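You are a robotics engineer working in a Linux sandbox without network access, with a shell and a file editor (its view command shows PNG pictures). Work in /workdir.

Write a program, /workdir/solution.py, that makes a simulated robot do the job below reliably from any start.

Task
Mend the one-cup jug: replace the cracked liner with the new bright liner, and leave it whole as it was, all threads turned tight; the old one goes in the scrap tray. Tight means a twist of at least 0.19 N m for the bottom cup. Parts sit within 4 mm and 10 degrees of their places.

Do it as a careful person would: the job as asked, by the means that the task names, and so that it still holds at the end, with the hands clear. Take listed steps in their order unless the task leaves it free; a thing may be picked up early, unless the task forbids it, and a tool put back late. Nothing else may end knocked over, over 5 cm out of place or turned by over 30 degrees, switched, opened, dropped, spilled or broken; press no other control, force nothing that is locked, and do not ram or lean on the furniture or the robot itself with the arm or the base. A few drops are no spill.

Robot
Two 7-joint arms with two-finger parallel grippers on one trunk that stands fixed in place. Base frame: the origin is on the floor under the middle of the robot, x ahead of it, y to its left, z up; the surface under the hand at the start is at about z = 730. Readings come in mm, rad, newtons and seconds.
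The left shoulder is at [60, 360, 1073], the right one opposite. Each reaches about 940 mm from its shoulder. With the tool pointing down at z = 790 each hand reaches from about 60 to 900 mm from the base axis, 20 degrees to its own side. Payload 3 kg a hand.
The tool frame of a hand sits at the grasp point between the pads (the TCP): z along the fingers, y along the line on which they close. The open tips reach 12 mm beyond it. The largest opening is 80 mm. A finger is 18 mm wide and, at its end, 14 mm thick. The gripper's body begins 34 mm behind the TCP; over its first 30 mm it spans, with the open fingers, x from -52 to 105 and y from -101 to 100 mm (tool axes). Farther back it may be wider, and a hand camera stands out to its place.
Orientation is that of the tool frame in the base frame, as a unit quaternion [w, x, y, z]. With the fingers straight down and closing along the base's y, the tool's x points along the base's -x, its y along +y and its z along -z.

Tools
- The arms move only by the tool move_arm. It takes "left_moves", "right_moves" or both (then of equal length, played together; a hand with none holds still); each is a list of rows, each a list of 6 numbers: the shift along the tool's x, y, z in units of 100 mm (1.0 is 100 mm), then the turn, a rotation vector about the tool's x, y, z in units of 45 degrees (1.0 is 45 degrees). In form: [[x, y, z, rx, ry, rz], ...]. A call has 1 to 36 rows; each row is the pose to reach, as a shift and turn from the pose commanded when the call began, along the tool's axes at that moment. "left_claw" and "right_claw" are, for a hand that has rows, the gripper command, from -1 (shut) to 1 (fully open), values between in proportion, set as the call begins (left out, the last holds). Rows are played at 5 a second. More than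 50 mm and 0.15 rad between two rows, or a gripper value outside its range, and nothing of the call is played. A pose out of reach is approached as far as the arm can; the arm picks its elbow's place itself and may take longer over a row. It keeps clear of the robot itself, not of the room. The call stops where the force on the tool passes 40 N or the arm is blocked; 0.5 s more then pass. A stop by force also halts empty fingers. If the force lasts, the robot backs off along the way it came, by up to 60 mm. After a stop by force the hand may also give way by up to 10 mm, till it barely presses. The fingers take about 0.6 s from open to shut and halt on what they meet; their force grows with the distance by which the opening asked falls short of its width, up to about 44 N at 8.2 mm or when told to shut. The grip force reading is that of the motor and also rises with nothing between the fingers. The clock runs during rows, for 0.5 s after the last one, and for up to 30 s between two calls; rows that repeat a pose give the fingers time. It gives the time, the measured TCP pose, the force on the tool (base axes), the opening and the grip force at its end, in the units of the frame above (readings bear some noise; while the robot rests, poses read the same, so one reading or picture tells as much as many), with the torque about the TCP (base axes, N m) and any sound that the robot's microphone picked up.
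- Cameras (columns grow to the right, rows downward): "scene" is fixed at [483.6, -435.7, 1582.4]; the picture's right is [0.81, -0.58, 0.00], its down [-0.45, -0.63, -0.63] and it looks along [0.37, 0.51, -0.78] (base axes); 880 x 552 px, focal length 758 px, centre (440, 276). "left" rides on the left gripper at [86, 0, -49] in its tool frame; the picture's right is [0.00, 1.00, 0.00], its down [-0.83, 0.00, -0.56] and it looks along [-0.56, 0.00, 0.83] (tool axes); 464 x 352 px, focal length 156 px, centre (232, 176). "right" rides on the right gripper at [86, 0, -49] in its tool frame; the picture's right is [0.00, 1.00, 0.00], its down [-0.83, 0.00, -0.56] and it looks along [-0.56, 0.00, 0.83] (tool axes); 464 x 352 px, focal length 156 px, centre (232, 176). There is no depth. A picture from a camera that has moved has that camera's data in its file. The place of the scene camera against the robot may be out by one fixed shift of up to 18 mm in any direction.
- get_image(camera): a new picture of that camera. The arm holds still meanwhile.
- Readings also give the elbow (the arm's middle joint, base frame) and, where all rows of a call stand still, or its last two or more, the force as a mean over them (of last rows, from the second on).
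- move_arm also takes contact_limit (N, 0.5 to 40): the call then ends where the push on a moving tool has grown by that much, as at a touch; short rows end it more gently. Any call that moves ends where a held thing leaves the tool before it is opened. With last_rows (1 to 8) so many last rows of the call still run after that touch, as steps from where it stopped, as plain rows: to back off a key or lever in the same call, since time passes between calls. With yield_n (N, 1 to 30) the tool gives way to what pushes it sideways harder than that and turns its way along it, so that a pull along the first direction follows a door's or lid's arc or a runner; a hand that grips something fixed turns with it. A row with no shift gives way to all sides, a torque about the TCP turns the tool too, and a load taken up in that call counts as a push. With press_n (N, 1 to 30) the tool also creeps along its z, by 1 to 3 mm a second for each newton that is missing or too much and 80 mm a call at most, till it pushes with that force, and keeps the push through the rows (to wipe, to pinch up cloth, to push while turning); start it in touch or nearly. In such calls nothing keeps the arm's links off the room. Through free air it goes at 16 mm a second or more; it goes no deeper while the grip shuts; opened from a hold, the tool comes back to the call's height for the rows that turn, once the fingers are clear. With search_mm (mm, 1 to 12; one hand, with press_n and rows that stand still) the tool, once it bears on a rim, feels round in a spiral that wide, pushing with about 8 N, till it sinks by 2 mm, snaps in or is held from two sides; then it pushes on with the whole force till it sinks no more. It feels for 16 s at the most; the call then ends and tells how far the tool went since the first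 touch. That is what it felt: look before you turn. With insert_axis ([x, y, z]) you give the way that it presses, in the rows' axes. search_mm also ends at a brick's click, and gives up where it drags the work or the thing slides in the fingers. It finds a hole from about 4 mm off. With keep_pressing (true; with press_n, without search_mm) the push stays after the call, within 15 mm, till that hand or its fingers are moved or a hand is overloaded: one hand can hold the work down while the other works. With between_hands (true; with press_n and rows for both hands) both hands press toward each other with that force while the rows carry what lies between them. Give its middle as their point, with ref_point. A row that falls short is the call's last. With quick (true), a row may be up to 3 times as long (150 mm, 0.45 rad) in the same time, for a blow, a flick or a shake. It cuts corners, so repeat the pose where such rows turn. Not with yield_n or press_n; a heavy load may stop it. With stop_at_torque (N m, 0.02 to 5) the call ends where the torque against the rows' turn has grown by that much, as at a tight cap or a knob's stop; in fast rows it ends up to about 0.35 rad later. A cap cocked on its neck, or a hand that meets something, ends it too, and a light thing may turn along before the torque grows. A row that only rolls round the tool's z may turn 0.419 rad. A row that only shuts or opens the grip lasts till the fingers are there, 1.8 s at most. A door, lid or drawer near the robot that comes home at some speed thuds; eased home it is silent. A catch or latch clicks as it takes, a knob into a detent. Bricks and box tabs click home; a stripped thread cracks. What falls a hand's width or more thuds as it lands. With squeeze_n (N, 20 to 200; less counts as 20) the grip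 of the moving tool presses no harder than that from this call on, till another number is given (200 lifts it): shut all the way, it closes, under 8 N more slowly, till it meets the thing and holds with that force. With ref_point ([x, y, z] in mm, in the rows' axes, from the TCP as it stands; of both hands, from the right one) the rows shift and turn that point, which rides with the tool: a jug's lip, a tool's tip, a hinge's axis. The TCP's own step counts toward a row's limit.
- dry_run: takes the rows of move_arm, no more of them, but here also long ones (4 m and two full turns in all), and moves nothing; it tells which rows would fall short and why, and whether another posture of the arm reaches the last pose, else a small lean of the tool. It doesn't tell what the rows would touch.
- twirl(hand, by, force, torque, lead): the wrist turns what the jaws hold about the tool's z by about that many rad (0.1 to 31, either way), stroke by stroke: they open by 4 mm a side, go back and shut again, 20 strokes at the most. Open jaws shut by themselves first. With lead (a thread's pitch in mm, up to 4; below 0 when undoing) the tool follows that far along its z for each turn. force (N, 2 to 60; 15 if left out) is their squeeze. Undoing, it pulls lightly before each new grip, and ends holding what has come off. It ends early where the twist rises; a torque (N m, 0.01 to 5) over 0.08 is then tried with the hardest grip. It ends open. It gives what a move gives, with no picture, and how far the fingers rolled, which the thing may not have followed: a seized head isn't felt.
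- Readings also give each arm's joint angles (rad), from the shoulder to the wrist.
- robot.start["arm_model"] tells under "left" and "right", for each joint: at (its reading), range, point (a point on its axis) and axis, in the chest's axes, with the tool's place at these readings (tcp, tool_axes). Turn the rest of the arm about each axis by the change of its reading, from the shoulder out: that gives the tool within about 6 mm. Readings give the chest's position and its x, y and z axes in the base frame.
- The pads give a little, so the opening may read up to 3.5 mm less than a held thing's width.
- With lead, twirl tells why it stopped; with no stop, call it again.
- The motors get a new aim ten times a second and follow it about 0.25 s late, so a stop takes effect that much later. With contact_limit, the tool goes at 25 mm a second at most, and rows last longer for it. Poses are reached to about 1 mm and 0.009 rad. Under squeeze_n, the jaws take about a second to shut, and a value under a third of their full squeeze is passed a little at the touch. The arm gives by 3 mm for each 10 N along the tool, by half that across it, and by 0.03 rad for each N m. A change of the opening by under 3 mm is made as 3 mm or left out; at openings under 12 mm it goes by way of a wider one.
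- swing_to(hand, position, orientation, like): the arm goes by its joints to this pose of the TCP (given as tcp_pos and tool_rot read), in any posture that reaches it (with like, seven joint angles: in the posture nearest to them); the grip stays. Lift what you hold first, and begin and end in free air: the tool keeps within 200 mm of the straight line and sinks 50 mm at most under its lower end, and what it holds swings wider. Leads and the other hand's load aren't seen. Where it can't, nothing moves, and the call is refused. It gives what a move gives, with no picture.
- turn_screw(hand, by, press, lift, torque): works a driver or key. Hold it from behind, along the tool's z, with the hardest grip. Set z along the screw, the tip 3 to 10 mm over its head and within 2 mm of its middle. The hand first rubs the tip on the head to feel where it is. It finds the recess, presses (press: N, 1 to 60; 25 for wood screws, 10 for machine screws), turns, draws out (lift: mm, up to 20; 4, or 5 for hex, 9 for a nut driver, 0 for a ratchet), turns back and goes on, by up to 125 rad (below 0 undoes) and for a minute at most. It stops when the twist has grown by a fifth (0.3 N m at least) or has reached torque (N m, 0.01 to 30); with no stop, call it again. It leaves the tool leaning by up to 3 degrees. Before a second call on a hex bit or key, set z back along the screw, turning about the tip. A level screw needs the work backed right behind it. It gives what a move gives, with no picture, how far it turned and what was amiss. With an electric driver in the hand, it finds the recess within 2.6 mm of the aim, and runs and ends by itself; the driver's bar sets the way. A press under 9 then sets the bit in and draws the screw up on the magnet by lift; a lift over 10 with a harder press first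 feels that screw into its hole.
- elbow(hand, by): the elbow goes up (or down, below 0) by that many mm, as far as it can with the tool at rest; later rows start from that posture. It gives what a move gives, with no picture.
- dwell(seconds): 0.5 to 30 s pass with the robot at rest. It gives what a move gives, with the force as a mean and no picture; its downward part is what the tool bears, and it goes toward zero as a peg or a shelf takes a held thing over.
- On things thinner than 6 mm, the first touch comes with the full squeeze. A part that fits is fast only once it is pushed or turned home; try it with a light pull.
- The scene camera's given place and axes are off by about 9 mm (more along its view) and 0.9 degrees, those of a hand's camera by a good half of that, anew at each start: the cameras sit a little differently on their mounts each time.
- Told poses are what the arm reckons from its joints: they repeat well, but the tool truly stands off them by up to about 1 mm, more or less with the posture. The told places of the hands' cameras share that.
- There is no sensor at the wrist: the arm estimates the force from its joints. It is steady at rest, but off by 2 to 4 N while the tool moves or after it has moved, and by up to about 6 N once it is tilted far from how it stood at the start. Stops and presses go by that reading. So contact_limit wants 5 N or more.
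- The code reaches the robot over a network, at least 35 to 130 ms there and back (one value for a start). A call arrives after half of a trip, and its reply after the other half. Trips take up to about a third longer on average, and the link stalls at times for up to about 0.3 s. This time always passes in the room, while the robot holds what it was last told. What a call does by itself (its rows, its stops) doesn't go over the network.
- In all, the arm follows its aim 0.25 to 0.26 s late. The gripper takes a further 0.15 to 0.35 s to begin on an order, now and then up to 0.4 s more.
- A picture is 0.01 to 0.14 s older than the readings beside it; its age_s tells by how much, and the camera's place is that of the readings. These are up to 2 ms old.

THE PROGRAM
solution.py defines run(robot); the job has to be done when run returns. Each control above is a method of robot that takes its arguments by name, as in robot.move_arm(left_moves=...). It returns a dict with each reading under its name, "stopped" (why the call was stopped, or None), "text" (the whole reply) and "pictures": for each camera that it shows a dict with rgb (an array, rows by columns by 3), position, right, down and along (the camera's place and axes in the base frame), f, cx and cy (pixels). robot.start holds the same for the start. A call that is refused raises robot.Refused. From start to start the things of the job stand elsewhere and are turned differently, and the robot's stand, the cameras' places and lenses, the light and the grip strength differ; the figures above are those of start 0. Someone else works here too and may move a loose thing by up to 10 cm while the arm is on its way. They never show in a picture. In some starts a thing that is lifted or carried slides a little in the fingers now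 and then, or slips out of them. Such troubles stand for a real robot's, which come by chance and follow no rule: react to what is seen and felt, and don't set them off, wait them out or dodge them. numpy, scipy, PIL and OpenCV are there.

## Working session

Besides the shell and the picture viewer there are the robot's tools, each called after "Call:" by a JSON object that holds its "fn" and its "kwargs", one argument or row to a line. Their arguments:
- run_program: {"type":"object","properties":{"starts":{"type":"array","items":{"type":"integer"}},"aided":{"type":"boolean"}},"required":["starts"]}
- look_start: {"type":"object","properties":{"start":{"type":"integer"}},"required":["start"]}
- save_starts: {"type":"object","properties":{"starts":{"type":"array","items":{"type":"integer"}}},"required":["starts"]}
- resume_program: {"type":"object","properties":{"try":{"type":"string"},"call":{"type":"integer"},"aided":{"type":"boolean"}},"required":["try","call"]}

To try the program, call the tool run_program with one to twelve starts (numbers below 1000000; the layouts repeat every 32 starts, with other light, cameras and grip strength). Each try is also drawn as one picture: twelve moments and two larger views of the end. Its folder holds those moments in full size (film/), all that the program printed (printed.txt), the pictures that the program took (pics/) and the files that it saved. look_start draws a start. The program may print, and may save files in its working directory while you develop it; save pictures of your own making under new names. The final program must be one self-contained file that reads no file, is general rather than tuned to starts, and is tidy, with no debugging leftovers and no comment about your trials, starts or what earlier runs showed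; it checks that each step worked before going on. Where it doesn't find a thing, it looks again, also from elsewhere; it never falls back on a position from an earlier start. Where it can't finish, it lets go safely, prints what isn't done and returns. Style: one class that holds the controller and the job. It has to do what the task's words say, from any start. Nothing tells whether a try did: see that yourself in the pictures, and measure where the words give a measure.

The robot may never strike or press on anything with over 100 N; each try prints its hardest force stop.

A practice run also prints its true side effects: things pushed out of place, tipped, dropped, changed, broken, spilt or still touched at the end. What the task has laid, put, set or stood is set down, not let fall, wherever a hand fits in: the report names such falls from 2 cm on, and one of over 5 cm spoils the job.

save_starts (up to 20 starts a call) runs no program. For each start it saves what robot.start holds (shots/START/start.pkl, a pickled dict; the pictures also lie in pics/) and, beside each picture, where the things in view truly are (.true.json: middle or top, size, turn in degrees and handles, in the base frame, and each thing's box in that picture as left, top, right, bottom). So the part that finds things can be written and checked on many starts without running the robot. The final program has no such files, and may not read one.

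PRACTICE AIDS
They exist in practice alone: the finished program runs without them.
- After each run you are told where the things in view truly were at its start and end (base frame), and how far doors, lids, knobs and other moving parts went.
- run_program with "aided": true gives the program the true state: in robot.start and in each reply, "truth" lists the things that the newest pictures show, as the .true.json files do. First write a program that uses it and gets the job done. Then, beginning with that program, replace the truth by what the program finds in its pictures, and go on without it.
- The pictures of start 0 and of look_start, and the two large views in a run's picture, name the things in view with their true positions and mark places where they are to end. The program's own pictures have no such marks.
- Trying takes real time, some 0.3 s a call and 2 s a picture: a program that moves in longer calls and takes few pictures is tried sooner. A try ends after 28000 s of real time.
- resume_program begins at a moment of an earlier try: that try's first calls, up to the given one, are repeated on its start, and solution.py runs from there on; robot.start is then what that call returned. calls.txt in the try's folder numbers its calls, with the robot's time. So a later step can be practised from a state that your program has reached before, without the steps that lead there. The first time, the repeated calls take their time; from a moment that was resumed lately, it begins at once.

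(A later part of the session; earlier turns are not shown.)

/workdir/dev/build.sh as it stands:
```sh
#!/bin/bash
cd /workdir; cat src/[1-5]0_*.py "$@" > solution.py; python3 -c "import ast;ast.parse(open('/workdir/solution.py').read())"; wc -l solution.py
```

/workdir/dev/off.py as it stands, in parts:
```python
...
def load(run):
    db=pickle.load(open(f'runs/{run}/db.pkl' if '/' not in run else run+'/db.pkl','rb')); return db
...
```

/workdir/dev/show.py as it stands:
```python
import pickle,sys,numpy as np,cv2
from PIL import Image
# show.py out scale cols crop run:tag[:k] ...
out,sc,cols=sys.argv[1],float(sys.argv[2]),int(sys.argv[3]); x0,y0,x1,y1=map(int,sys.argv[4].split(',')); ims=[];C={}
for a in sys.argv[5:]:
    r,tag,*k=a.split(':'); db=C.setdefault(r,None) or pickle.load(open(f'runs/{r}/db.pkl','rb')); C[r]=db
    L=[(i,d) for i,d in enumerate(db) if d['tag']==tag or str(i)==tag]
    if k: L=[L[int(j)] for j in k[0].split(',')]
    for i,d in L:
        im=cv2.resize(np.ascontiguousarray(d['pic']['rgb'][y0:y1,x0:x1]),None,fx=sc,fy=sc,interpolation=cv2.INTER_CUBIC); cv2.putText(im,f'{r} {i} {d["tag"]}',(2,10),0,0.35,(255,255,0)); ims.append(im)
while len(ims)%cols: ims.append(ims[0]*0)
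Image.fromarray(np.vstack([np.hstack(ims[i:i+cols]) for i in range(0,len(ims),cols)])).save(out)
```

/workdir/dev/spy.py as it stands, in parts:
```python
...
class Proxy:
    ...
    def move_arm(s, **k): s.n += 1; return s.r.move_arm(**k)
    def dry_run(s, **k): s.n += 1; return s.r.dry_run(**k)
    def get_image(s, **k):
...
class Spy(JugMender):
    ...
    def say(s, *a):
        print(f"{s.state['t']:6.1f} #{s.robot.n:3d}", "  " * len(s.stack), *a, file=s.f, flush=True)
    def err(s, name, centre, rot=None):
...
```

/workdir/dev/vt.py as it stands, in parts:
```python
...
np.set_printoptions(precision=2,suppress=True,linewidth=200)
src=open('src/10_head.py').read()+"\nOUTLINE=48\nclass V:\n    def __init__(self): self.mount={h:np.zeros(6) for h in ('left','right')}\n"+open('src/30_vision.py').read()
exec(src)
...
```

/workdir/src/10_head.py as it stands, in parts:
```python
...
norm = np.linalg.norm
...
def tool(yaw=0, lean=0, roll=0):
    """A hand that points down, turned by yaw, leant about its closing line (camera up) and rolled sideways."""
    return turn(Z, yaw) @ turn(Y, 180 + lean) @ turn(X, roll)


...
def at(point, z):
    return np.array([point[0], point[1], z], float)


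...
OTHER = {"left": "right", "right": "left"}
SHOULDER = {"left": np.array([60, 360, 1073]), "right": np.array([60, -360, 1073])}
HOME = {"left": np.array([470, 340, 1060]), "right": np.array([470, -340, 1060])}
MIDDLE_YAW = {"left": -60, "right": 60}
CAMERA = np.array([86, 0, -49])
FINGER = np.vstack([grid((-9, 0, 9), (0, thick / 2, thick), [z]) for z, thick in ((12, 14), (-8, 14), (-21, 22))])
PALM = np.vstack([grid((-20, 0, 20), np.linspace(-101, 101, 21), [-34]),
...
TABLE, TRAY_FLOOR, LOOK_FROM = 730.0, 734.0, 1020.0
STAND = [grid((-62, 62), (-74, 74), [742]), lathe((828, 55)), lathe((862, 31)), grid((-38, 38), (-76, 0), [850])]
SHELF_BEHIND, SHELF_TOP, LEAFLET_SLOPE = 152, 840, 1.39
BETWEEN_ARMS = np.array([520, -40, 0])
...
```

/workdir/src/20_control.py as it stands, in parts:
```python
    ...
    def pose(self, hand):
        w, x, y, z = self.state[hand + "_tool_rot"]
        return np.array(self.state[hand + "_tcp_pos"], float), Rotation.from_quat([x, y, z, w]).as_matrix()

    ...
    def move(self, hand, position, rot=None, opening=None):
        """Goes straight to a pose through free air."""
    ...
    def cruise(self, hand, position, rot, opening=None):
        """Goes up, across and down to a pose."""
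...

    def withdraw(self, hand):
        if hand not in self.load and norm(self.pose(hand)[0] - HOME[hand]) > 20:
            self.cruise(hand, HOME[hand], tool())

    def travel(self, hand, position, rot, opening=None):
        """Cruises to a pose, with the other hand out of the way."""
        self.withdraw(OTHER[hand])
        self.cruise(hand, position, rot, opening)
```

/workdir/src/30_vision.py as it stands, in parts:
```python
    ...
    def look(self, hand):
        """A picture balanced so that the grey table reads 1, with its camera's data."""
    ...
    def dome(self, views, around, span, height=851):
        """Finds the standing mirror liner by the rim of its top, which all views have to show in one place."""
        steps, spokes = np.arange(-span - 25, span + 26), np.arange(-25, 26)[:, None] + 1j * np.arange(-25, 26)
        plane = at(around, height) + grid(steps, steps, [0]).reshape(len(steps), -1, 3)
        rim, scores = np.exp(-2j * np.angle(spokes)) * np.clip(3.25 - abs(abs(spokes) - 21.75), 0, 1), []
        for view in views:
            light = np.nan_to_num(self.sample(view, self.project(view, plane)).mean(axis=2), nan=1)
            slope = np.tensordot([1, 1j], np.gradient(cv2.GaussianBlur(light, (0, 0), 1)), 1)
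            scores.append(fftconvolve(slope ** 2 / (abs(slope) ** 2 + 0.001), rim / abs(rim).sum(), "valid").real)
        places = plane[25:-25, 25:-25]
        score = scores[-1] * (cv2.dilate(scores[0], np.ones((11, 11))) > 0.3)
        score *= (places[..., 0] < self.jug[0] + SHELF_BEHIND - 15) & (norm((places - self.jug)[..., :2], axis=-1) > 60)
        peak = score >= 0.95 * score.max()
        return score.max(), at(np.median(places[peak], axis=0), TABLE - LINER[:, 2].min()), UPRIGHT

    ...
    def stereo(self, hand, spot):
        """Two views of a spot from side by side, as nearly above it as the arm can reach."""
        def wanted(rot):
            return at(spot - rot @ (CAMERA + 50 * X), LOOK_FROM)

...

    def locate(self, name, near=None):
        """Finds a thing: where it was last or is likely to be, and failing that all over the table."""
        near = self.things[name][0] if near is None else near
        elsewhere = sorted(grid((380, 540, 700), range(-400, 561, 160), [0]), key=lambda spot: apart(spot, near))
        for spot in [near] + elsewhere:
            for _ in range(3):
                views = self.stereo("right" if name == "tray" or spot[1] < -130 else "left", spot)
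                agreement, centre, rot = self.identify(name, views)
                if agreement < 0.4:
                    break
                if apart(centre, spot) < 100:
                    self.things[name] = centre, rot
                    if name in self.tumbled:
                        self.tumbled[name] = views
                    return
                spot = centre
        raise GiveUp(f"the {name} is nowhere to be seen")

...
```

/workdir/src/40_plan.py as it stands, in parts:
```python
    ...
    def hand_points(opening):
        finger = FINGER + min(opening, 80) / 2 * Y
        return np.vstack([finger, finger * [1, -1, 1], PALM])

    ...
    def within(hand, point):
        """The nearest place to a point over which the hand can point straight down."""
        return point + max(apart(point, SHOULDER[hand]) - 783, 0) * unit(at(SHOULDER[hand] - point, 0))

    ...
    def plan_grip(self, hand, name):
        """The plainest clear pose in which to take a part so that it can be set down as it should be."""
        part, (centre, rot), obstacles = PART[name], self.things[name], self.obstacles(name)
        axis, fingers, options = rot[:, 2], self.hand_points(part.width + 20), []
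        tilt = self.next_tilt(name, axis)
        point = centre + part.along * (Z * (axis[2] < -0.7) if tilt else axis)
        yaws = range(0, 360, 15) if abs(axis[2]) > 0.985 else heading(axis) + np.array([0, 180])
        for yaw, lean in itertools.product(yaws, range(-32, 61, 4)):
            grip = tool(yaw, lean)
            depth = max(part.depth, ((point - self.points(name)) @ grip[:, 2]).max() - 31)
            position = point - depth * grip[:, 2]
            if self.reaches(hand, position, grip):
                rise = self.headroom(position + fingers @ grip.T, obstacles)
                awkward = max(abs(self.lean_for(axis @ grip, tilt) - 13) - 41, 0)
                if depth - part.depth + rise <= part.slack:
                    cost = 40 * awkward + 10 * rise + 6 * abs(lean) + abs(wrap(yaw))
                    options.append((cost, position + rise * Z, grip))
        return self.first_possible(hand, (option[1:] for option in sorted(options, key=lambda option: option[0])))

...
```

```bash
cd /workdir; head -8 runs/032_start1/log.txt | cut -c1-200; head -130 runs/032_start2/log.txt | cut -c1-190; python3 dev/show.py /tmp/m.png 1 3 0,0,464,352 032_start1:0 032_start1:1 032_start4:0 032_start4:1 032_start2:0 032_start2:1
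```

```text
   0.0 #  0  > find_jug
   0.0 #  0    > locate cup
   5.5 #  5      identify cup [0, 1] q 0.00 [0. 0. 0.] axis [0. 0. 1.] err [-708.  -30. -885.] truetilt 0
   8.7 #  9      identify cup [2, 3] q 0.00 [0. 0. 0.] axis [0. 0. 1.] err [-708.  -30. -885.] truetilt 0
  11.9 # 13      identify cup [4, 5] q 0.43 [710.1  29.7 884.5] axis [0. 0. 1.] err [ 2.1 -0.3 -0.5] truetilt 0
  15.4 # 17      identify cup [6, 7] q 0.17 [761.7 397.6 884.5] axis [0. 0. 1.] err [ 53.7 367.6  -0.5] truetilt 0
  19.9 # 21      identify cup [8, 9] q 0.00 [0. 0. 0.] axis [0. 0. 1.] err [-708.  -30. -885.] truetilt 0
  23.4 # 25      identify cup [10, 11] q 0.46 [705.8  31.1 884.5] axis [0. 0. 1.] err [-2.2  1.1 -0.5] truetilt 0
   0.0 #  0  > find_jug
   0.0 #  0    > locate cup
   6.1 #  5      identify cup [0, 1] q 0.30 [757.   77.8 884.5] axis [0. 0. 1.] err [-1.  -2.2 -0.5] truetilt 0
   9.5 #  9      identify cup [2, 3] q 0.40 [758.   77.4 884.5] axis [0. 0. 1.] err [ 0.  -2.6 -0.5] truetilt 0
   9.5 #  9    > calibrate left cup
  19.9 # 18      fit cup [4, 5, 6, 7] q 0.88 [757.4  80.6 884.5] moved [-0.6  3.1  0. ] err [-0.6  0.6 -0.5] truetilt 0 [ 1.5 -4.6  5. ]
  19.9 # 18  > find_tray
  19.9 # 18    > locate tray
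  29.3 # 24      identify tray [8, 9] q 0.43 [ 679.6 -128.1  747.5] axis [0. 0. 1.] err [-3.4  7.9  0.5] truetilt 0
  29.3 # 24    > calibrate right tray
  40.2 # 33      fit tray [10, 11, 12, 13] q 0.89 [ 682.7 -135.1  747.5] moved [ 3.1 -6.9  0. ] err [-0.3  0.9  0.5] truetilt 0 [-1.2  5.7 -0.4]
  40.2 # 33  > unscrew
  55.1 # 39      grip left cup [756.9, 80.3, 896.9] w 65.1
  60.0 # 41    stroke -276 (False, 0.0) [757.1, 79.7, 899.0] q7 1.576
  66.3 # 44      grip left cup [757.9, 80.5, 897.6] w 64.9
  70.9 # 46    stroke -276 (False, 0.03999999999999998) [757.6, 81.0, 900.0] q7 1.616
  77.2 # 49      grip left cup [757.4, 80.5, 896.8] w 65.3
  82.1 # 51    stroke -276 (False, 0.020000000000000004) [757.5, 81.2, 899.0] q7 1.62
  88.8 # 54      grip left cup [756.9, 80.2, 897.3] w 65.1
  93.6 # 56    stroke -276 (False, 0.04999999999999999) [757.1, 79.8, 900.0] q7 1.632
  99.0 # 60      fit cup [14, 15] q 0.86 [756.1  80.8 891.5] moved [-1.3  0.2  3.5] err [-0.9  0.8 -0.5] truetilt 0 
  99.0 # 60    cup_height 891.5487571148217
  99.0 # 60  > find_liner
  99.0 # 60    > locate new liner
 104.5 # 65      identify new liner [16, 17] q 0.20 [714. 442. 799.] axis [0. 0. 1.] err [ 55. 378.   0.] truetilt 0
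 107.7 # 69      identify new liner [18, 19] q 0.18 [719.3 448.8 799. ] axis [0. 0. 1.] err [ 60.3 384.8   0. ] truetilt 0
 111.3 # 73      identify new liner [20, 21] q 0.52 [658.4  62.2 799. ] axis [0. 0. 1.] err [-0.6 -1.8  0. ] truetilt 0
 114.7 # 77      identify new liner [22, 23] q 0.00 [0. 0. 0.] axis [0. 0. 1.] err [-659.  -64. -799.] truetilt 0
 118.2 # 81      identify new liner [24, 25] q 0.00 [0. 0. 0.] axis [0. 0. 1.] err [-659.  -64. -799.] truetilt 0
 122.7 # 85      identify new liner [26, 27] q 0.16 [718.6 627.2 799. ] axis [0. 0. 1.] err [ 59.6 563.2   0. ] truetilt 0
 127.1 # 89      identify new liner [28, 29] q 0.49 [658.2  64.9 799. ] axis [0. 0. 1.] err [-0.8  0.9  0. ] truetilt 0
 130.5 # 93      identify new liner [30, 31] q 0.00 [0. 0. 0.] axis [0. 0. 1.] err [-659.  -64. -799.] truetilt 0
 134.3 # 97      identify new liner [32, 33] q 0.59 [724.4 618.3 799. ] axis [0. 0. 1.] err [ 65.4 554.3   0. ] truetilt 0
 138.5 #101      identify new liner [34, 35] q 0.27 [708.4 527.5 799. ] axis [0. 0. 1.] err [ 49.4 463.5   0. ] truetilt 0
 142.9 #105      identify new liner [36, 37] q 0.44 [664.4  60.1 799. ] axis [0. 0. 1.] err [ 5.4 -3.9  0. ] truetilt 0
 147.0 #109      identify new liner [38, 39] q 0.00 [0. 0. 0.] axis [0. 0. 1.] err [-659.  -64. -799.] truetilt 0
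 150.6 #113      identify new liner [40, 41] q 0.51 [656.3  66.2 799. ] axis [0. 0. 1.] err [-2.7  2.2  0. ] truetilt 0
 154.3 #117      identify new liner [42, 43] q 0.00 [0. 0. 0.] axis [0. 0. 1.] err [-659.  -64. -799.] truetilt 0
 158.3 #121      identify new liner [44, 45] q 0.45 [662.7  64.8 799. ] axis [0. 0. 1.] err [3.7 0.8 0. ] truetilt 0
 162.6 #125      identify new liner [46, 47] q 0.00 [0. 0. 0.] axis [0. 0. 1.] err [-659.  -64. -799.] truetilt 0
 166.2 #129      identify new liner [48, 49] q 0.52 [659.3  67.3 799. ] axis [0. 0. 1.] err [0.3 3.3 0. ] truetilt 0
 170.5 #133      identify new liner [50, 51] q 0.00 [0. 0. 0.] axis [0. 0. 1.] err [-659.  -64. -799.] truetilt 0
 174.7 #137      identify new liner [52, 53] q 0.27 [744.6 624.6 799. ] axis [0. 0. 1.] err [ 85.6 560.6   0. ] truetilt 0
 179.2 #141      identify new liner [54, 55] q 0.12 [615.2 473.6 799. ] axis [0. 0. 1.] err [-43.8 409.6   0. ] truetilt 0
 182.8 #145      identify new liner [56, 57] q 0.63 [723.9 640.2 799. ] axis [0. 0. 1.] err [ 64.9 576.2   0. ] truetilt 0
 187.0 #149      identify new liner [58, 59] q 0.41 [745.3 645.4 799. ] axis [0. 0. 1.] err [ 86.3 581.4   0. ] truetilt 0
 187.0 #149  > take_off cup
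 187.0 #149    > pick cup
 187.0 #150      plan_grip left cup (array([757.4,  80.6, 903. ]), array([ 0., -0.,  0.]))
 190.9 #152        fit cup [60] q 0.73 [755.7  80.9 892. ] moved [-1.7  0.3  0. ] err [-1.3  0.9  0. ] truetilt 0 
 190.9 #152      confirm left cup True
 194.9 #154      feel left [756.0, 81.0, 903.0] above 0.0
 196.7 #155      grip left cup [756.2, 80.9, 902.9] w 65.3
 198.0 #157    > park left
 198.0 #158      plan_parking left (array([607.9, 140.6, 775.6]), array([ 0., -0.,  0.]))
 201.5 #160      > gauge left
 201.5 #161        fit cup [62] q 0.44 [607.1 140.3 952.6] moved [ 0.   0.  -4.1] err [-1.9  0.3 -4.4] truetilt 1 
 201.5 #161      > set_down left
 206.8 #163        feel left [608.4, 141.1, 775.6] above -0.1
 209.6 #165  > take_off pad
 209.6 #165    > pick pad
 209.6 #166      plan_grip left pad (array([757.4,  80.6, 899. ]), array([ 0., -0.,  0.]))
 212.8 #169        fit pad [63] q 0.81 [756.9  80.7 892. ] moved [-0.5  0.1  0. ] err [-0.1 -0.3  0. ] truetilt 0 
 212.8 #169      confirm left pad True
 215.8 #171      feel left [756.7, 80.7, 899.8] above 0.8
 218.0 #172      grip left pad [756.7, 80.9, 899.6] w 36.1
 218.0 #172    > park left
 218.0 #173      plan_parking left (array([667.2, 215.6, 746.1]), array([ 0., -0.,  0.]))
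 221.8 #175      > gauge left
 221.8 #176        fit pad [64] q 0.87 [666.8 215.2 926. ] moved [0.  0.  0.8] err [-0.2  0.2  1. ] truetilt 0 
 221.8 #176      > set_down left
 226.9 #178          stop left [667.5, 216.1, 745.7] stopped in row 10 (left hand): the force on the tool changed by as much as was asked; the  None [-0.3, -0.4, 1.7]
 226.9 #178        feel left [667.5, 216.1, 745.7] above 4.4
 229.4 #180  > take_off cap
 229.4 #180    > pick cap
 229.4 #181      plan_grip left cap (array([757.4,  80.6, 897.5]), array([ 0., -0.,  0.]))
 233.3 #184        fit cap [65] q 0.94 [756.3  80.5 890. ] moved [-1.1 -0.   0. ] err [-0.7  0.5  0. ] truetilt 0 
 233.3 #184      confirm left cap True
 236.1 #186      feel left [756.7, 80.1, 897.3] above -0.2
 238.4 #187      grip left cap [756.7, 80.1, 897.3] w 13.2
 238.4 #187    > park left
 238.4 #188      plan_parking left (array([532.8, 110.6, 743.9]), array([ 0., -0.,  0.]))
 242.8 #190      > gauge left
 242.8 #191        fit cap [66] q 0.69 [532.5 112.1 912.5] moved [0.  0.  0.8] err [-0.5  0.1  0.5] truetilt 0 
 242.8 #191      > set_down left
 248.1 #193          stop left [532.8, 110.1, 743.3] stopped in row 10 (left hand): the force on the tool changed by as much as was asked; the  None [-0.8, -0.2, 1.1]
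 248.1 #193        feel left [532.8, 110.1, 743.3] above 4.2
 250.8 #195  > scrap
 250.8 #195    > pick old liner left
 250.8 #196      plan_grip left old liner (array([757.4,  80.6, 876.5]), array([ 0., -0.,  0.]))
 254.9 #199      confirm left old liner True
 258.1 #201      feel left [757.2, 80.7, 876.7] above 0.2
 261.2 #203      ! grip left old liner InterruptedError('the fingers did not close on the old liner')
 261.2 #203    ! pick old liner left InterruptedError('the fingers did not close on the old liner')
 261.2 #203  ! scrap InterruptedError('the fingers did not close on the old liner')
 261.2 #203  > recover
 261.2 #203    > locate tray
 270.3 #209      identify tray [68, 69] q 0.49 [ 681.1 -132.7  747.5] axis [0. 0. 1.] err [-1.9  3.3  0.5] truetilt 0
 270.3 #209    > locate new liner
 278.7 #215      identify new liner [70, 71] q 0.29 [707.2 526.9 799. ] axis [0. 0. 1.] err [ 48.2 462.9   0. ] truetilt 0
 282.1 #219      identify new liner [72, 73] q 0.31 [745.5 623.8 799. ] axis [0. 0. 1.] err [ 86.5 559.8   0. ] truetilt 0
 285.9 #223      identify new liner [74, 75] q 0.66 [723.9 640.8 799. ] axis [0. 0. 1.] err [ 64.9 576.8   0. ] truetilt 0
 290.1 #227      identify new liner [76, 77] q 0.42 [745.8 645.4 799. ] axis [0. 0. 1.] err [ 86.8 581.4   0. ] truetilt 0
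 290.1 #227    > locate cup
 294.5 #231      identify cup [78, 79] q 0.00 [0. 0. 0.] axis [0. 0. 1.] err [-610. -140. -764.] truetilt 0
 297.5 #235      identify cup [80, 81] q 0.77 [608.3 140.5 764.2] axis [0. 0. 1.] err [-1.7  0.5  0.2] truetilt 0
 297.5 #235    > locate pad
 301.4 #239      identify pad [82, 83] q 0.82 [666. 217. 738.] axis [0. 0. 1.] err [-2.  1.  0.] truetilt 0
 301.4 #239    > locate cap
 304.5 #243      identify cap [84, 85] q 0.90 [531.8 111.2 736. ] axis [0. 0. 1.] err [-1.2  1.2  0. ] truetilt 0
 304.5 #243  > scrap
 304.5 #243    > pick old liner left
 304.5 #244      plan_grip left old liner (array([757.4,  80.6, 876.5]), array([ 0., -0.,  0.]))
 306.4 #246      confirm left old liner True
 309.5 #248      feel left [757.1, 80.7, 876.4] above -0.1
 312.6 #250      ! grip left old liner InterruptedError('the fingers did not close on the old liner')
 312.6 #250    ! pick old liner left InterruptedError('the fingers did not close on the old liner')
 312.6 #250  ! scrap InterruptedError('the fingers did not close on the old liner')
 312.6 #250  > recover
 312.6 #250    > locate tray
 321.7 #256      identify tray [87, 88] q 0.51 [ 681.7 -132.9  747.5] axis [0. 0. 1.] err [-1.3  3.1  0.5] truetilt 0
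 321.7 #256    > locate new liner
 330.0 #262      identify new liner [89, 90] q 0.31 [748.1 646.4 799. ] axis [0. 0. 1.] err [ 89.1 582.4   0. ] truetilt 0
 333.6 #266      identify new liner [91, 92] q 0.28 [745.3 624.7 799. ] axis [0. 0. 1.] err [ 86.3 560.7   0. ] truetilt 0
 337.2 #270      identify new liner [93, 94] q 0.61 [723.6 640.3 799. ] axis [0. 0. 1.] err [ 64.6 576.3   0. ] truetilt 0
 341.4 #274      identify new liner [95, 96] q 0.45 [745.8 643.9 799. ] axis [0. 0. 1.] err [ 86.8 579.9   0. ] truetilt 0
 341.4 #274    > locate cup
 345.8 #278      identify cup [97, 98] q 0.00 [0. 0. 0.] axis [0. 0. 1.] err [-610. -140. -764.] truetilt 0
 348.7 #282      identify cup [99, 100] q 0.77 [607.9 140.5 764.2] axis [0. 0. 1.] err [-2.1  0.5  0.2] truetilt 0
 348.7 #282    > locate pad
```

View /tmp/m.png

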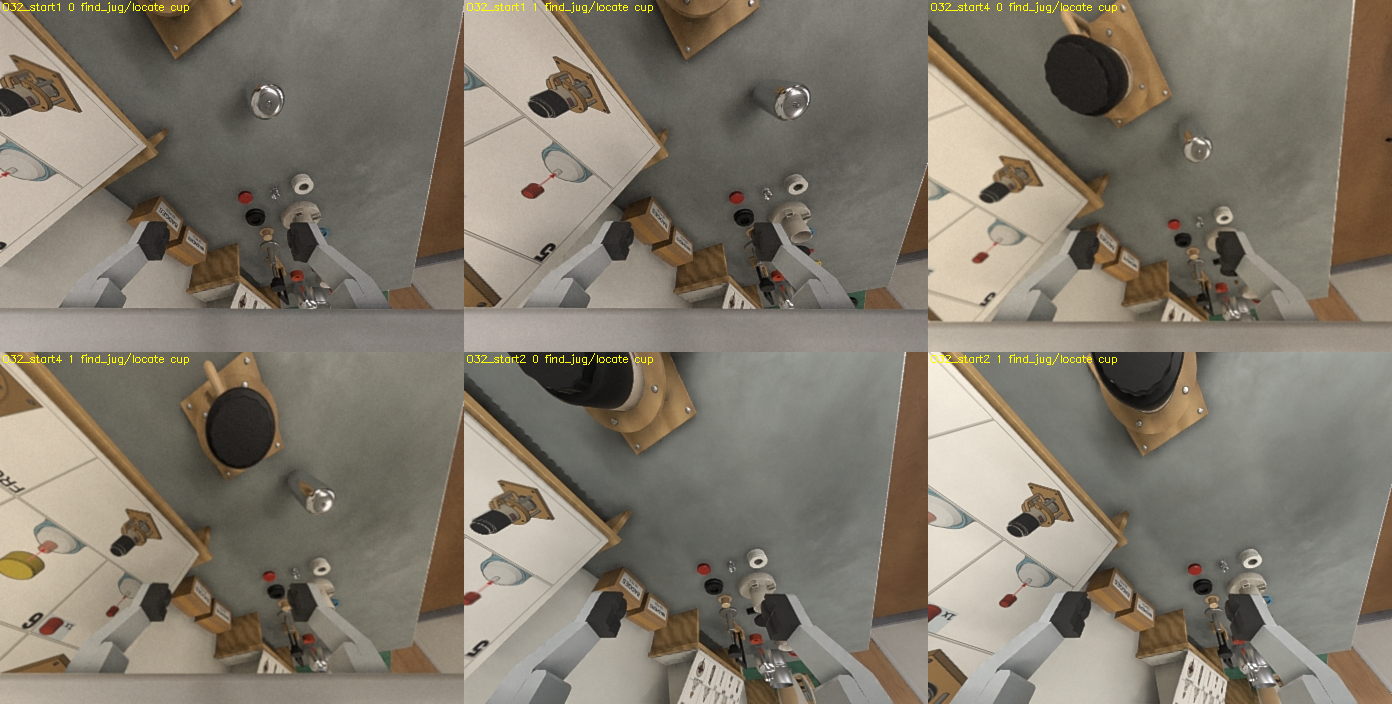

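```bash
cd /workdir; grep -n -B6 "fell short" runs/032_start2/log.txt | head -40 | cut -c1-190; grep -n "" runs/032_start2/calls.txt | tail -12 | cut -c1-250; sed -n 3,4p runs/032_start4/log.txt
```

```text
252- 616.0 #526      feel left [758.0, 80.3, 876.1] above -0.4
253- 619.3 #528      ! grip left old liner InterruptedError('the fingers did not close on the old liner')
254- 619.3 #528    ! pick old liner left InterruptedError('the fingers did not close on the old liner')
255- 619.3 #528  ! scrap InterruptedError('the fingers did not close on the old liner')
256- 619.3 #528  > recover
257- 619.3 #528    > locate tray
258: 620.7 #529    ! locate tray InterruptedError('the left hand fell short')
259: 620.7 #529  ! recover InterruptedError('the left hand fell short')
260- 620.7 #529  > recover
261- 620.7 #529    > locate tray
262: 621.4 #530    ! locate tray InterruptedError('the left hand fell short')
263: 621.4 #530  ! recover InterruptedError('the left hand fell short')
264- 621.4 #530  > recover
265- 621.4 #530    > locate tray
266: 622.2 #531    ! locate tray InterruptedError('the left hand fell short')
267: 622.2 #531  ! recover InterruptedError('the left hand fell short')
268- 622.2 #531  > recover
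269- 622.2 #531    > locate tray
270: 622.9 #532    ! locate tray InterruptedError('the left hand fell short')
271: 622.9 #532  ! recover InterruptedError('the left hand fell short')
272- 622.9 #532  > recover
273- 622.9 #532    > locate tray
274: 623.7 #533    ! locate tray InterruptedError('the left hand fell short')
275: 623.7 #533  ! recover InterruptedError('the left hand fell short')
523:523 612.9 s move_arm
524:524 612.9 s get_image
525:525 613.9 s move_arm
526:526 616.0 s move_arm
527:527 617.8 s move_arm
528:528 619.3 s move_arm
529:529 620.7 s move_arm
530:530 621.4 s move_arm
531:531 622.2 s move_arm
532:532 622.9 s move_arm
533:533 623.7 s move_arm
534:534 624.4 s move_arm
   6.5 #  5      identify cup [0, 1] q 0.37 [761.3 136.4 884.5] axis [0. 0. 1.] err [ 3.3  6.4 -0.5] truetilt 0
  10.1 #  9      identify cup [2, 3] q 0.40 [760.5 136.  884.5] axis [0. 0. 1.] err [ 2.5  6.  -0.5] truetilt 0
```

```bash
cd /workdir; python3 - <<'E'
p='src/30_vision.py'; s=open(p).read()
a=s.index("        def wanted(rot):"); b=s.index("    def locate")
s=s[:a]+'''        position = self.within(hand, at(spot + 36 * X, LOOK_FROM))
        aside = self.within(hand, position + np.copysign(80, SHOULDER[hand][1] - position[1]) * Y)
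        self.travel(hand, aside, tool(), None if hand in self.load else 80)
        first = self.look(hand)
        self.move(hand, position, tool())
        return [first, self.look(hand)]

'''+s[b:]
s=s.replace('''        score = scores[-1] * (cv2.dilate(scores[0], np.ones((11, 11))) > 0.3)
        score *= (places[..., 0] < self.jug[0] + SHELF_BEHIND - 15) & (norm((places - self.jug)[..., :2], axis=-1) > 60)
''','''        distance = norm((places - self.jug)[..., :2], axis=-1)
        score = scores[-1] * (cv2.dilate(scores[0], np.ones((11, 11))) > 0.3)
        score *= (places[..., 0] < self.jug[0] + SHELF_BEHIND - 15) & (distance > 60) & (distance < WORK_RADIUS)
''')
open(p,'w').write(s)
p='src/10_head.py'; s=open(p).read()
s=s.replace("SHELF_BEHIND, SHELF_TOP, LEAFLET_SLOPE = 152, 840, 1.39","SHELF_BEHIND, SHELF_TOP, LEAFLET_SLOPE, WORK_RADIUS = 152, 840, 1.39, 400")
open(p,'w').write(s)
p='src/40_plan.py'; s=open(p).read()
s=s.replace("        axis, fingers, options = rot[:, 2], self.hand_points(part.width + 20), []\n","        axis, options = rot[:, 2], []\n        fingers = np.vstack([self.hand_points(part.width + gap) for gap in (0, 20)])\n")
open(p,'w').write(s)
E
cat > dev/c2.py <<'E'
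def mend(s):
    print(s.state["left_joint angles"], s.state["left_elbow"], s.pose("left")[0])
    try: s.move("left", s.pose("left")[0] + 60 * Z)
    except Setback: pass
    print(s.state["text"])
Spy.mend = mend
E
dev/build.sh dev/spy.py dev/c2.py; python3 - <<'E'
import pickle,numpy as np
db=pickle.load(open('/workdir/runs/032_start2/db.pkl','rb'))
print([(d['tag'][-20:],d['pose'][0].round()) for d in db[-6:]])
E
sed -n 240,252p runs/032_start2/log.txt
```

```text
1044 solution.py
[('recover/locate cup', array([ 676.,   80., 1020.])), ('recover/locate pad', array([ 804.,  298., 1019.])), ('recover/locate pad', array([ 802.,  216., 1020.])), ('recover/locate cap', array([ 668.,  191., 1019.])), ('recover/locate cap', array([ 668.,  112., 1020.])), ('nfirm left old liner', array([757.,  81., 922.]))]
 596.5 #505      identify new liner [188, 189] q 0.42 [746.  645.4 799. ] axis [0. 0. 1.] err [ 87.  581.4   0. ] truetilt 0
 596.5 #505    > locate cup
 600.8 #509      identify cup [190, 191] q 0.00 [0. 0. 0.] axis [0. 0. 1.] err [-610. -140. -764.] truetilt 0
 603.9 #513      identify cup [192, 193] q 0.78 [608.3 140.6 764.2] axis [0. 0. 1.] err [-1.7  0.6  0.2] truetilt 0
 603.9 #513    > locate pad
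 607.8 #517      identify pad [194, 195] q 0.83 [666.3 216.9 738. ] axis [0. 0. 1.] err [-1.7  0.9  0. ] truetilt 0
 607.8 #517    > locate cap
 610.9 #521      identify cap [196, 197] q 0.91 [531.9 111.4 736. ] axis [0. 0. 1.] err [-1.1  1.4  0. ] truetilt 0
 610.9 #521  > scrap
 610.9 #521    > pick old liner left
 610.9 #522      plan_grip left old liner (array([757.4,  80.6, 876.5]), array([ 0., -0.,  0.]))
 612.9 #524      confirm left old liner True
 616.0 #526      feel left [758.0, 80.3, 876.1] above -0.4
```

Call:
{"fn": "resume_program", "kwargs": {
  "try": "032_start2",
  "call": 528
}}

```text
start 2: the program ran to its end; ended at 621 s after 1 calls; force stops 0; side effects: none; picture: runs/033_start2/film.png
truly, at the start (base frame, mm): one-cup jug middle [758.0, 60.0, 802.0], turned -90.0 degrees; bright liner middle [659.0, 64.0, 799.0], turned -125.0 degrees; bottom cup middle [758.0, 80.0, 885.0], turned -90.0 degrees; scrap top [683.0, -136.0, 734.0], turned -125.0 degrees; scrap tray middle [683.0, -136.0, 747.0], turned -125.0 degrees
truly, at the end (base frame, mm): one-cup jug middle [766.0, 62.0, 802.0], turned -63.0 degrees; bright liner middle [659.0, 64.0, 799.0], turned -125.0 degrees; centring ring middle [757.0, 80.0, 868.0], turned -62.0 degrees; tip cap middle [533.0, 110.0, 736.0], turned -62.0 degrees; pressure pad middle [668.0, 216.0, 738.0], turned -62.0 degrees; bottom cup middle [610.0, 140.0, 764.0], turned -64.0 degrees; cracked liner middle [757.0, 81.0, 823.0], turned -62.0 degrees; scrap top [683.0, -136.0, 734.0], turned -125.0 degrees; leaflet middle [1017.0, 30.0, 973.0], turned -90.0 degrees; scrap tray middle [683.0, -136.0, 747.0], turned -125.0 degrees
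[2.857, -1.311, -1.902, 1.185, -1.192, 1.375, 0.817] [382.0, 373.0, 1127.9] [758.2  80.3 875.9]
t: 620.5
left_tcp_pos: [757.7, 80.6, 936.4]
left_tool_rot: [-0.002, 0.001, 1.0, -0.002]
left_ft_force: [-0.6, 0.0, -0.2]
left_torque: [-0.04, -0.19, -0.13]
left_width: 66.7
left_grip_force: 0.0
left_joint angles: [2.857, -1.239, -1.855, 1.161, -1.147, 1.456, 0.803]
left_elbow: [376.2, 370.0, 1154.0]
right_tcp_pos: [471.0, -340.5, 1060.1]
right_tool_rot: [0.0, -0.001, 1.0, 0.0]
right_ft_force: [0.4, -0.6, 0.0]
right_torque: [0.12, 0.02, -0.22]
right_width: 80.1
right_grip_force: 0.0
right_joint angles: [-0.304, -0.424, 0.332, 2.515, 0.157, 1.035, -0.082]
right_elbow: [12.0, -316.8, 1392.9]
left joints allow a turn about the tool's z of: [4.363, -1.222]
chest position: [-0.0, 0.1, 1073.1]
chest axes: [[1.0, 0.0, 0.0], [0.0, 1.0, 0.0], [0.0, 0.0, 1.0]]
```

```bash
cd /workdir; cat > dev/c2.py <<'E'
def mend(s):
    def p(t): print(t, s.state["t"], s.state["left_joint angles"], s.state["left_elbow"], s.pose("left")[0], s.state["stopped"])
    s.move("left", s.pose("left")[0] + 60 * Z); p("up")
    s.state = s.robot.r.elbow(hand="left", by=300); p("elbow"); print(s.state["text"][:200])
    s.state = s.robot.r.elbow(hand="left", by=300); p("elbow")
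    s.move("left", np.array([600, 200, 1020])); p("in")
    s.state = s.robot.r.elbow(hand="left", by=300); p("elbow")
    s.state = s.robot.r.swing_to(hand="left", position=[600, 200, 1020], orientation=[0, 0, 1, 0], like=[0.096, -0.023, 0.129, 2.047, 0.003, 1.117, 0.223]); p("swing")
    print(s.robot.start["arm_model"]["left"]["range"] if "arm_model" in s.robot.start else "")
Spy.mend = mend
E
dev/build.sh dev/spy.py dev/c2.py
```

```text
1048 solution.py
```

Call:
{"fn": "resume_program", "kwargs": {
  "try": "032_start2",
  "call": 528
}}

```text
start 2: the program ran to its end; ended at 631 s after 6 calls; force stops 0; side effects: none; picture: runs/034_start2/film.png
truly, at the start (base frame, mm): one-cup jug middle [758.0, 60.0, 802.0], turned -90.0 degrees; bright liner middle [659.0, 64.0, 799.0], turned -125.0 degrees; bottom cup middle [758.0, 80.0, 885.0], turned -90.0 degrees; scrap top [683.0, -136.0, 734.0], turned -125.0 degrees; scrap tray middle [683.0, -136.0, 747.0], turned -125.0 degrees
truly, at the end (base frame, mm): one-cup jug middle [766.0, 62.0, 802.0], turned -63.0 degrees; bright liner middle [659.0, 64.0, 799.0], turned -125.0 degrees; centring ring middle [757.0, 80.0, 868.0], turned -62.0 degrees; tip cap middle [533.0, 110.0, 736.0], turned -62.0 degrees; pressure pad middle [668.0, 216.0, 738.0], turned -62.0 degrees; bottom cup middle [610.0, 140.0, 764.0], turned -64.0 degrees; cracked liner middle [757.0, 81.0, 823.0], turned -62.0 degrees; scrap top [683.0, -136.0, 734.0], turned -125.0 degrees; scrap tray middle [683.0, -136.0, 747.0], turned -125.0 degrees
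up 620.5 [2.857, -1.239, -1.855, 1.162, -1.147, 1.456, 0.803] [376.2, 370.0, 1154.0] [757.6  80.5 936.3] None
elbow 621.3 [2.857, -1.239, -1.855, 1.162, -1.147, 1.457, 0.803] [376.2, 370.0, 1154.0] [757.5  80.4 936.8] None
t: 621.3
left_tcp_pos: [757.5, 80.4, 936.8]
left_tool_rot: [-0.002, 0.001, 1.0, -0.002]
left_ft_force: [-0.4, 0.4, -0.1]
left_torque: [-0.06, -0.15, -0.09]
left_width: 66.7
left_grip_force: 0.0
left_j
elbow 622.2 [2.857, -1.239, -1.855, 1.162, -1.147, 1.457, 0.803] [376.2, 370.0, 1154.0] [757.5  80.4 936.7] None
in 624.3 [2.117, -1.04, -1.482, 1.997, -1.047, 1.431, 0.96] [269.9, 546.9, 1238.9] [ 600.2  199.5 1019.4] None
elbow 626.3 [2.414, -0.201, -2.086, 2.073, -0.206, 0.979, 0.433] [185.0, 374.9, 1374.1] [ 600.1  198.3 1020.1] None
swing 630.5 [0.236, 0.099, 0.056, 2.082, -0.014, 0.962, 0.295] [168.9, 329.0, 1379.2] [ 600.2  199.7 1020.4] None
[[-2.86234, 2.86234], [-1.72788, 1.72788], [-2.86234, 2.86234], [0.10472, 3.03687], [-2.86234, 2.86234], [-0.57596, 3.12414], [-3.64774, 2.07694]]
```

```bash
cd /workdir; python3 - <<'E'
p='src/20_control.py'; s=open(p).read()
a=s.index("    def withdraw")
s=s[:a]+'''    def twisted(self, hand):
        """Whether the arm's shoulder has wound itself up, as it does in the course of many moves."""
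        return abs(self.state[hand + "_joint angles"][0]) > 1.4

    def withdraw(self, hand):
        """Takes an empty hand home and untwists its arm."""
        if hand not in self.load and norm(self.pose(hand)[0] - HOME[hand]) > 20:
            self.cruise(hand, HOME[hand], tool())
            if self.twisted(hand):
                self.state = self.robot.swing_to(hand=hand, position=HOME[hand].tolist(), orientation=[0, 0, 1, 0],
                                                 like=EASY_POSTURE)

    def travel(self, hand, position, rot, opening=None):
        """Cruises to a pose, with the other hand out of the way."""
        self.withdraw(OTHER[hand])
        if self.twisted(hand):
            self.withdraw(hand)
        self.cruise(hand, position, rot, opening)
'''
open(p,'w').write(s)
p='src/10_head.py'; s=open(p).read()
s=s.replace('CAMERA = np.array([86, 0, -49])\n','EASY_POSTURE = [0, 0, 0, 2.1, 0, 1.1, 0]\n')
open(p,'w').write(s)
p='dev/spy.py'; s=open(p).read()
s=s.replace("    def dry_run(s","    def swing_to(s, **k): s.n += 1; print('swing', k['hand']); return s.r.swing_to(**k)\n    def dry_run(s")
s=s.replace("""#{s.robot.n:3d}", ""","""#{s.robot.n:3d} {s.state['left_joint angles'][0]:4.1f} {s.state['right_joint angles'][0]:4.1f}", """)
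open(p,'w').write(s)
E
grep -n CAMERA src/*; dev/build.sh dev/spy.py
```

```text
1049 solution.py
```

Call:
{"fn": "run_program", "kwargs": {
  "starts": [1,2,4],
  "aided": true
}}

```text
start 1: the program ran to its end; ended at 1253 s after 863 calls; force stops 0; side effects: none; picture: runs/035_start1/film.png
truly, at the start (base frame, mm): one-cup jug middle [708.0, 10.0, 802.0], turned -90.0 degrees; bright liner middle [672.0, 218.0, 799.0], turned -151.0 degrees; bottom cup middle [708.0, 30.0, 885.0], turned -90.0 degrees; scrap top [738.0, -228.0, 734.0], turned -108.0 degrees; scrap tray middle [738.0, -228.0, 747.0], turned -108.0 degrees
truly, at the end (base frame, mm): one-cup jug middle [699.0, 11.0, 802.0], turned -118.0 degrees; bottom cup middle [709.0, 29.0, 885.0], turned 59.0 degrees; cracked liner middle [737.0, -226.0, 758.0], turned -16.0 degrees; scrap top [738.0, -228.0, 734.0], turned -108.0 degrees; leaflet middle [966.0, -21.0, 973.0], turned -88.0 degrees; scrap tray middle [738.0, -228.0, 747.0], turned -108.0 degrees
Setback: the cup does not come tight.
Setback: the cup does not come tight.
Setback: the cup does not come tight.
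Setback: the cup does not come tight.
Setback: the cup does not come tight.
Setback: the cup does not come tight.
Setback: the cup does not come tight.
Setback: the cup does not come tight.
Setback: the left hand fell short.
Setback: the left hand fell short.
Setback: the left hand fell short.
Setback: the left hand fell short.
Stopped: the left hand fell short. Not done: tighten the cup.
The left hand is not clear: the left hand fell short.

start 2: the program ran to its end; ended at 1510 s after 1085 calls; force stops 0; side effects: none; picture: runs/035_start2/film.png
truly, at the start (base frame, mm): one-cup jug middle [758.0, 60.0, 802.0], turned -90.0 degrees; bright liner middle [659.0, 64.0, 799.0], turned -125.0 degrees; bottom cup middle [758.0, 80.0, 885.0], turned -90.0 degrees; scrap top [683.0, -136.0, 734.0], turned -125.0 degrees; scrap tray middle [683.0, -136.0, 747.0], turned -125.0 degrees
truly, at the end (base frame, mm): one-cup jug middle [749.0, 61.0, 802.0], turned -117.0 degrees; bottom cup middle [759.0, 80.0, 885.0], turned 60.0 degrees; cracked liner middle [676.0, -130.0, 758.0], turned -36.0 degrees; scrap top [683.0, -136.0, 734.0], turned -125.0 degrees; leaflet middle [1017.0, 30.0, 973.0], turned -90.0 degrees; scrap tray middle [683.0, -136.0, 747.0], turned -125.0 degrees
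Setback: the cup does not come tight.
Setback: the cup does not come tight.
Setback: the cup does not come tight.
Setback: the cup does not come tight.
Setback: the cup does not come tight.
Setback: the cup does not come tight.
Setback: the cup does not come tight.
Setback: the cup does not come tight.
Setback: the cup does not come tight.
Setback: the cup does not come tight.
Setback: the left hand fell short.
Setback: the left hand fell short.
Stopped: the left hand fell short. Not done: tighten the cup.
The left hand is not clear: the left hand fell short.

start 4: the program ran to its end; ended at 1782 s after 1185 calls; force stops 0; side effects: none; picture: runs/035_start4/film.png
truly, at the start (base frame, mm): one-cup jug middle [758.0, 110.0, 802.0], turned -90.0 degrees; bright liner middle [692.0, 276.0, 799.0], turned -22.0 degrees; bottom cup middle [758.0, 130.0, 885.0], turned -90.0 degrees; scrap top [701.0, -105.0, 734.0], turned -104.0 degrees; scrap tray middle [701.0, -105.0, 747.0], turned -104.0 degrees
truly, at the end (base frame, mm): one-cup jug middle [749.0, 111.0, 802.0], turned -117.0 degrees; bottom cup middle [758.0, 129.0, 885.0], turned 58.0 degrees; cracked liner middle [710.0, -109.0, 758.0], turned -14.0 degrees; scrap top [701.0, -105.0, 734.0], turned -104.0 degrees
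Setback: the cup is not where it was.
Setback: the cup does not come tight.
Setback: the cup does not come tight.
Setback: the cup does not come tight.
Setback: the cup does not come tight.
Setback: the cup does not come tight.
Setback: the cup does not come tight.
Setback: the cup does not come tight.
Setback: the cup does not come tight.
Setback: the cup does not come tight.
Setback: the cup does not come tight.
Setback: the cup does not come tight.
swing left
Stopped: the cup does not come tight. Not done: tighten the cup.
```

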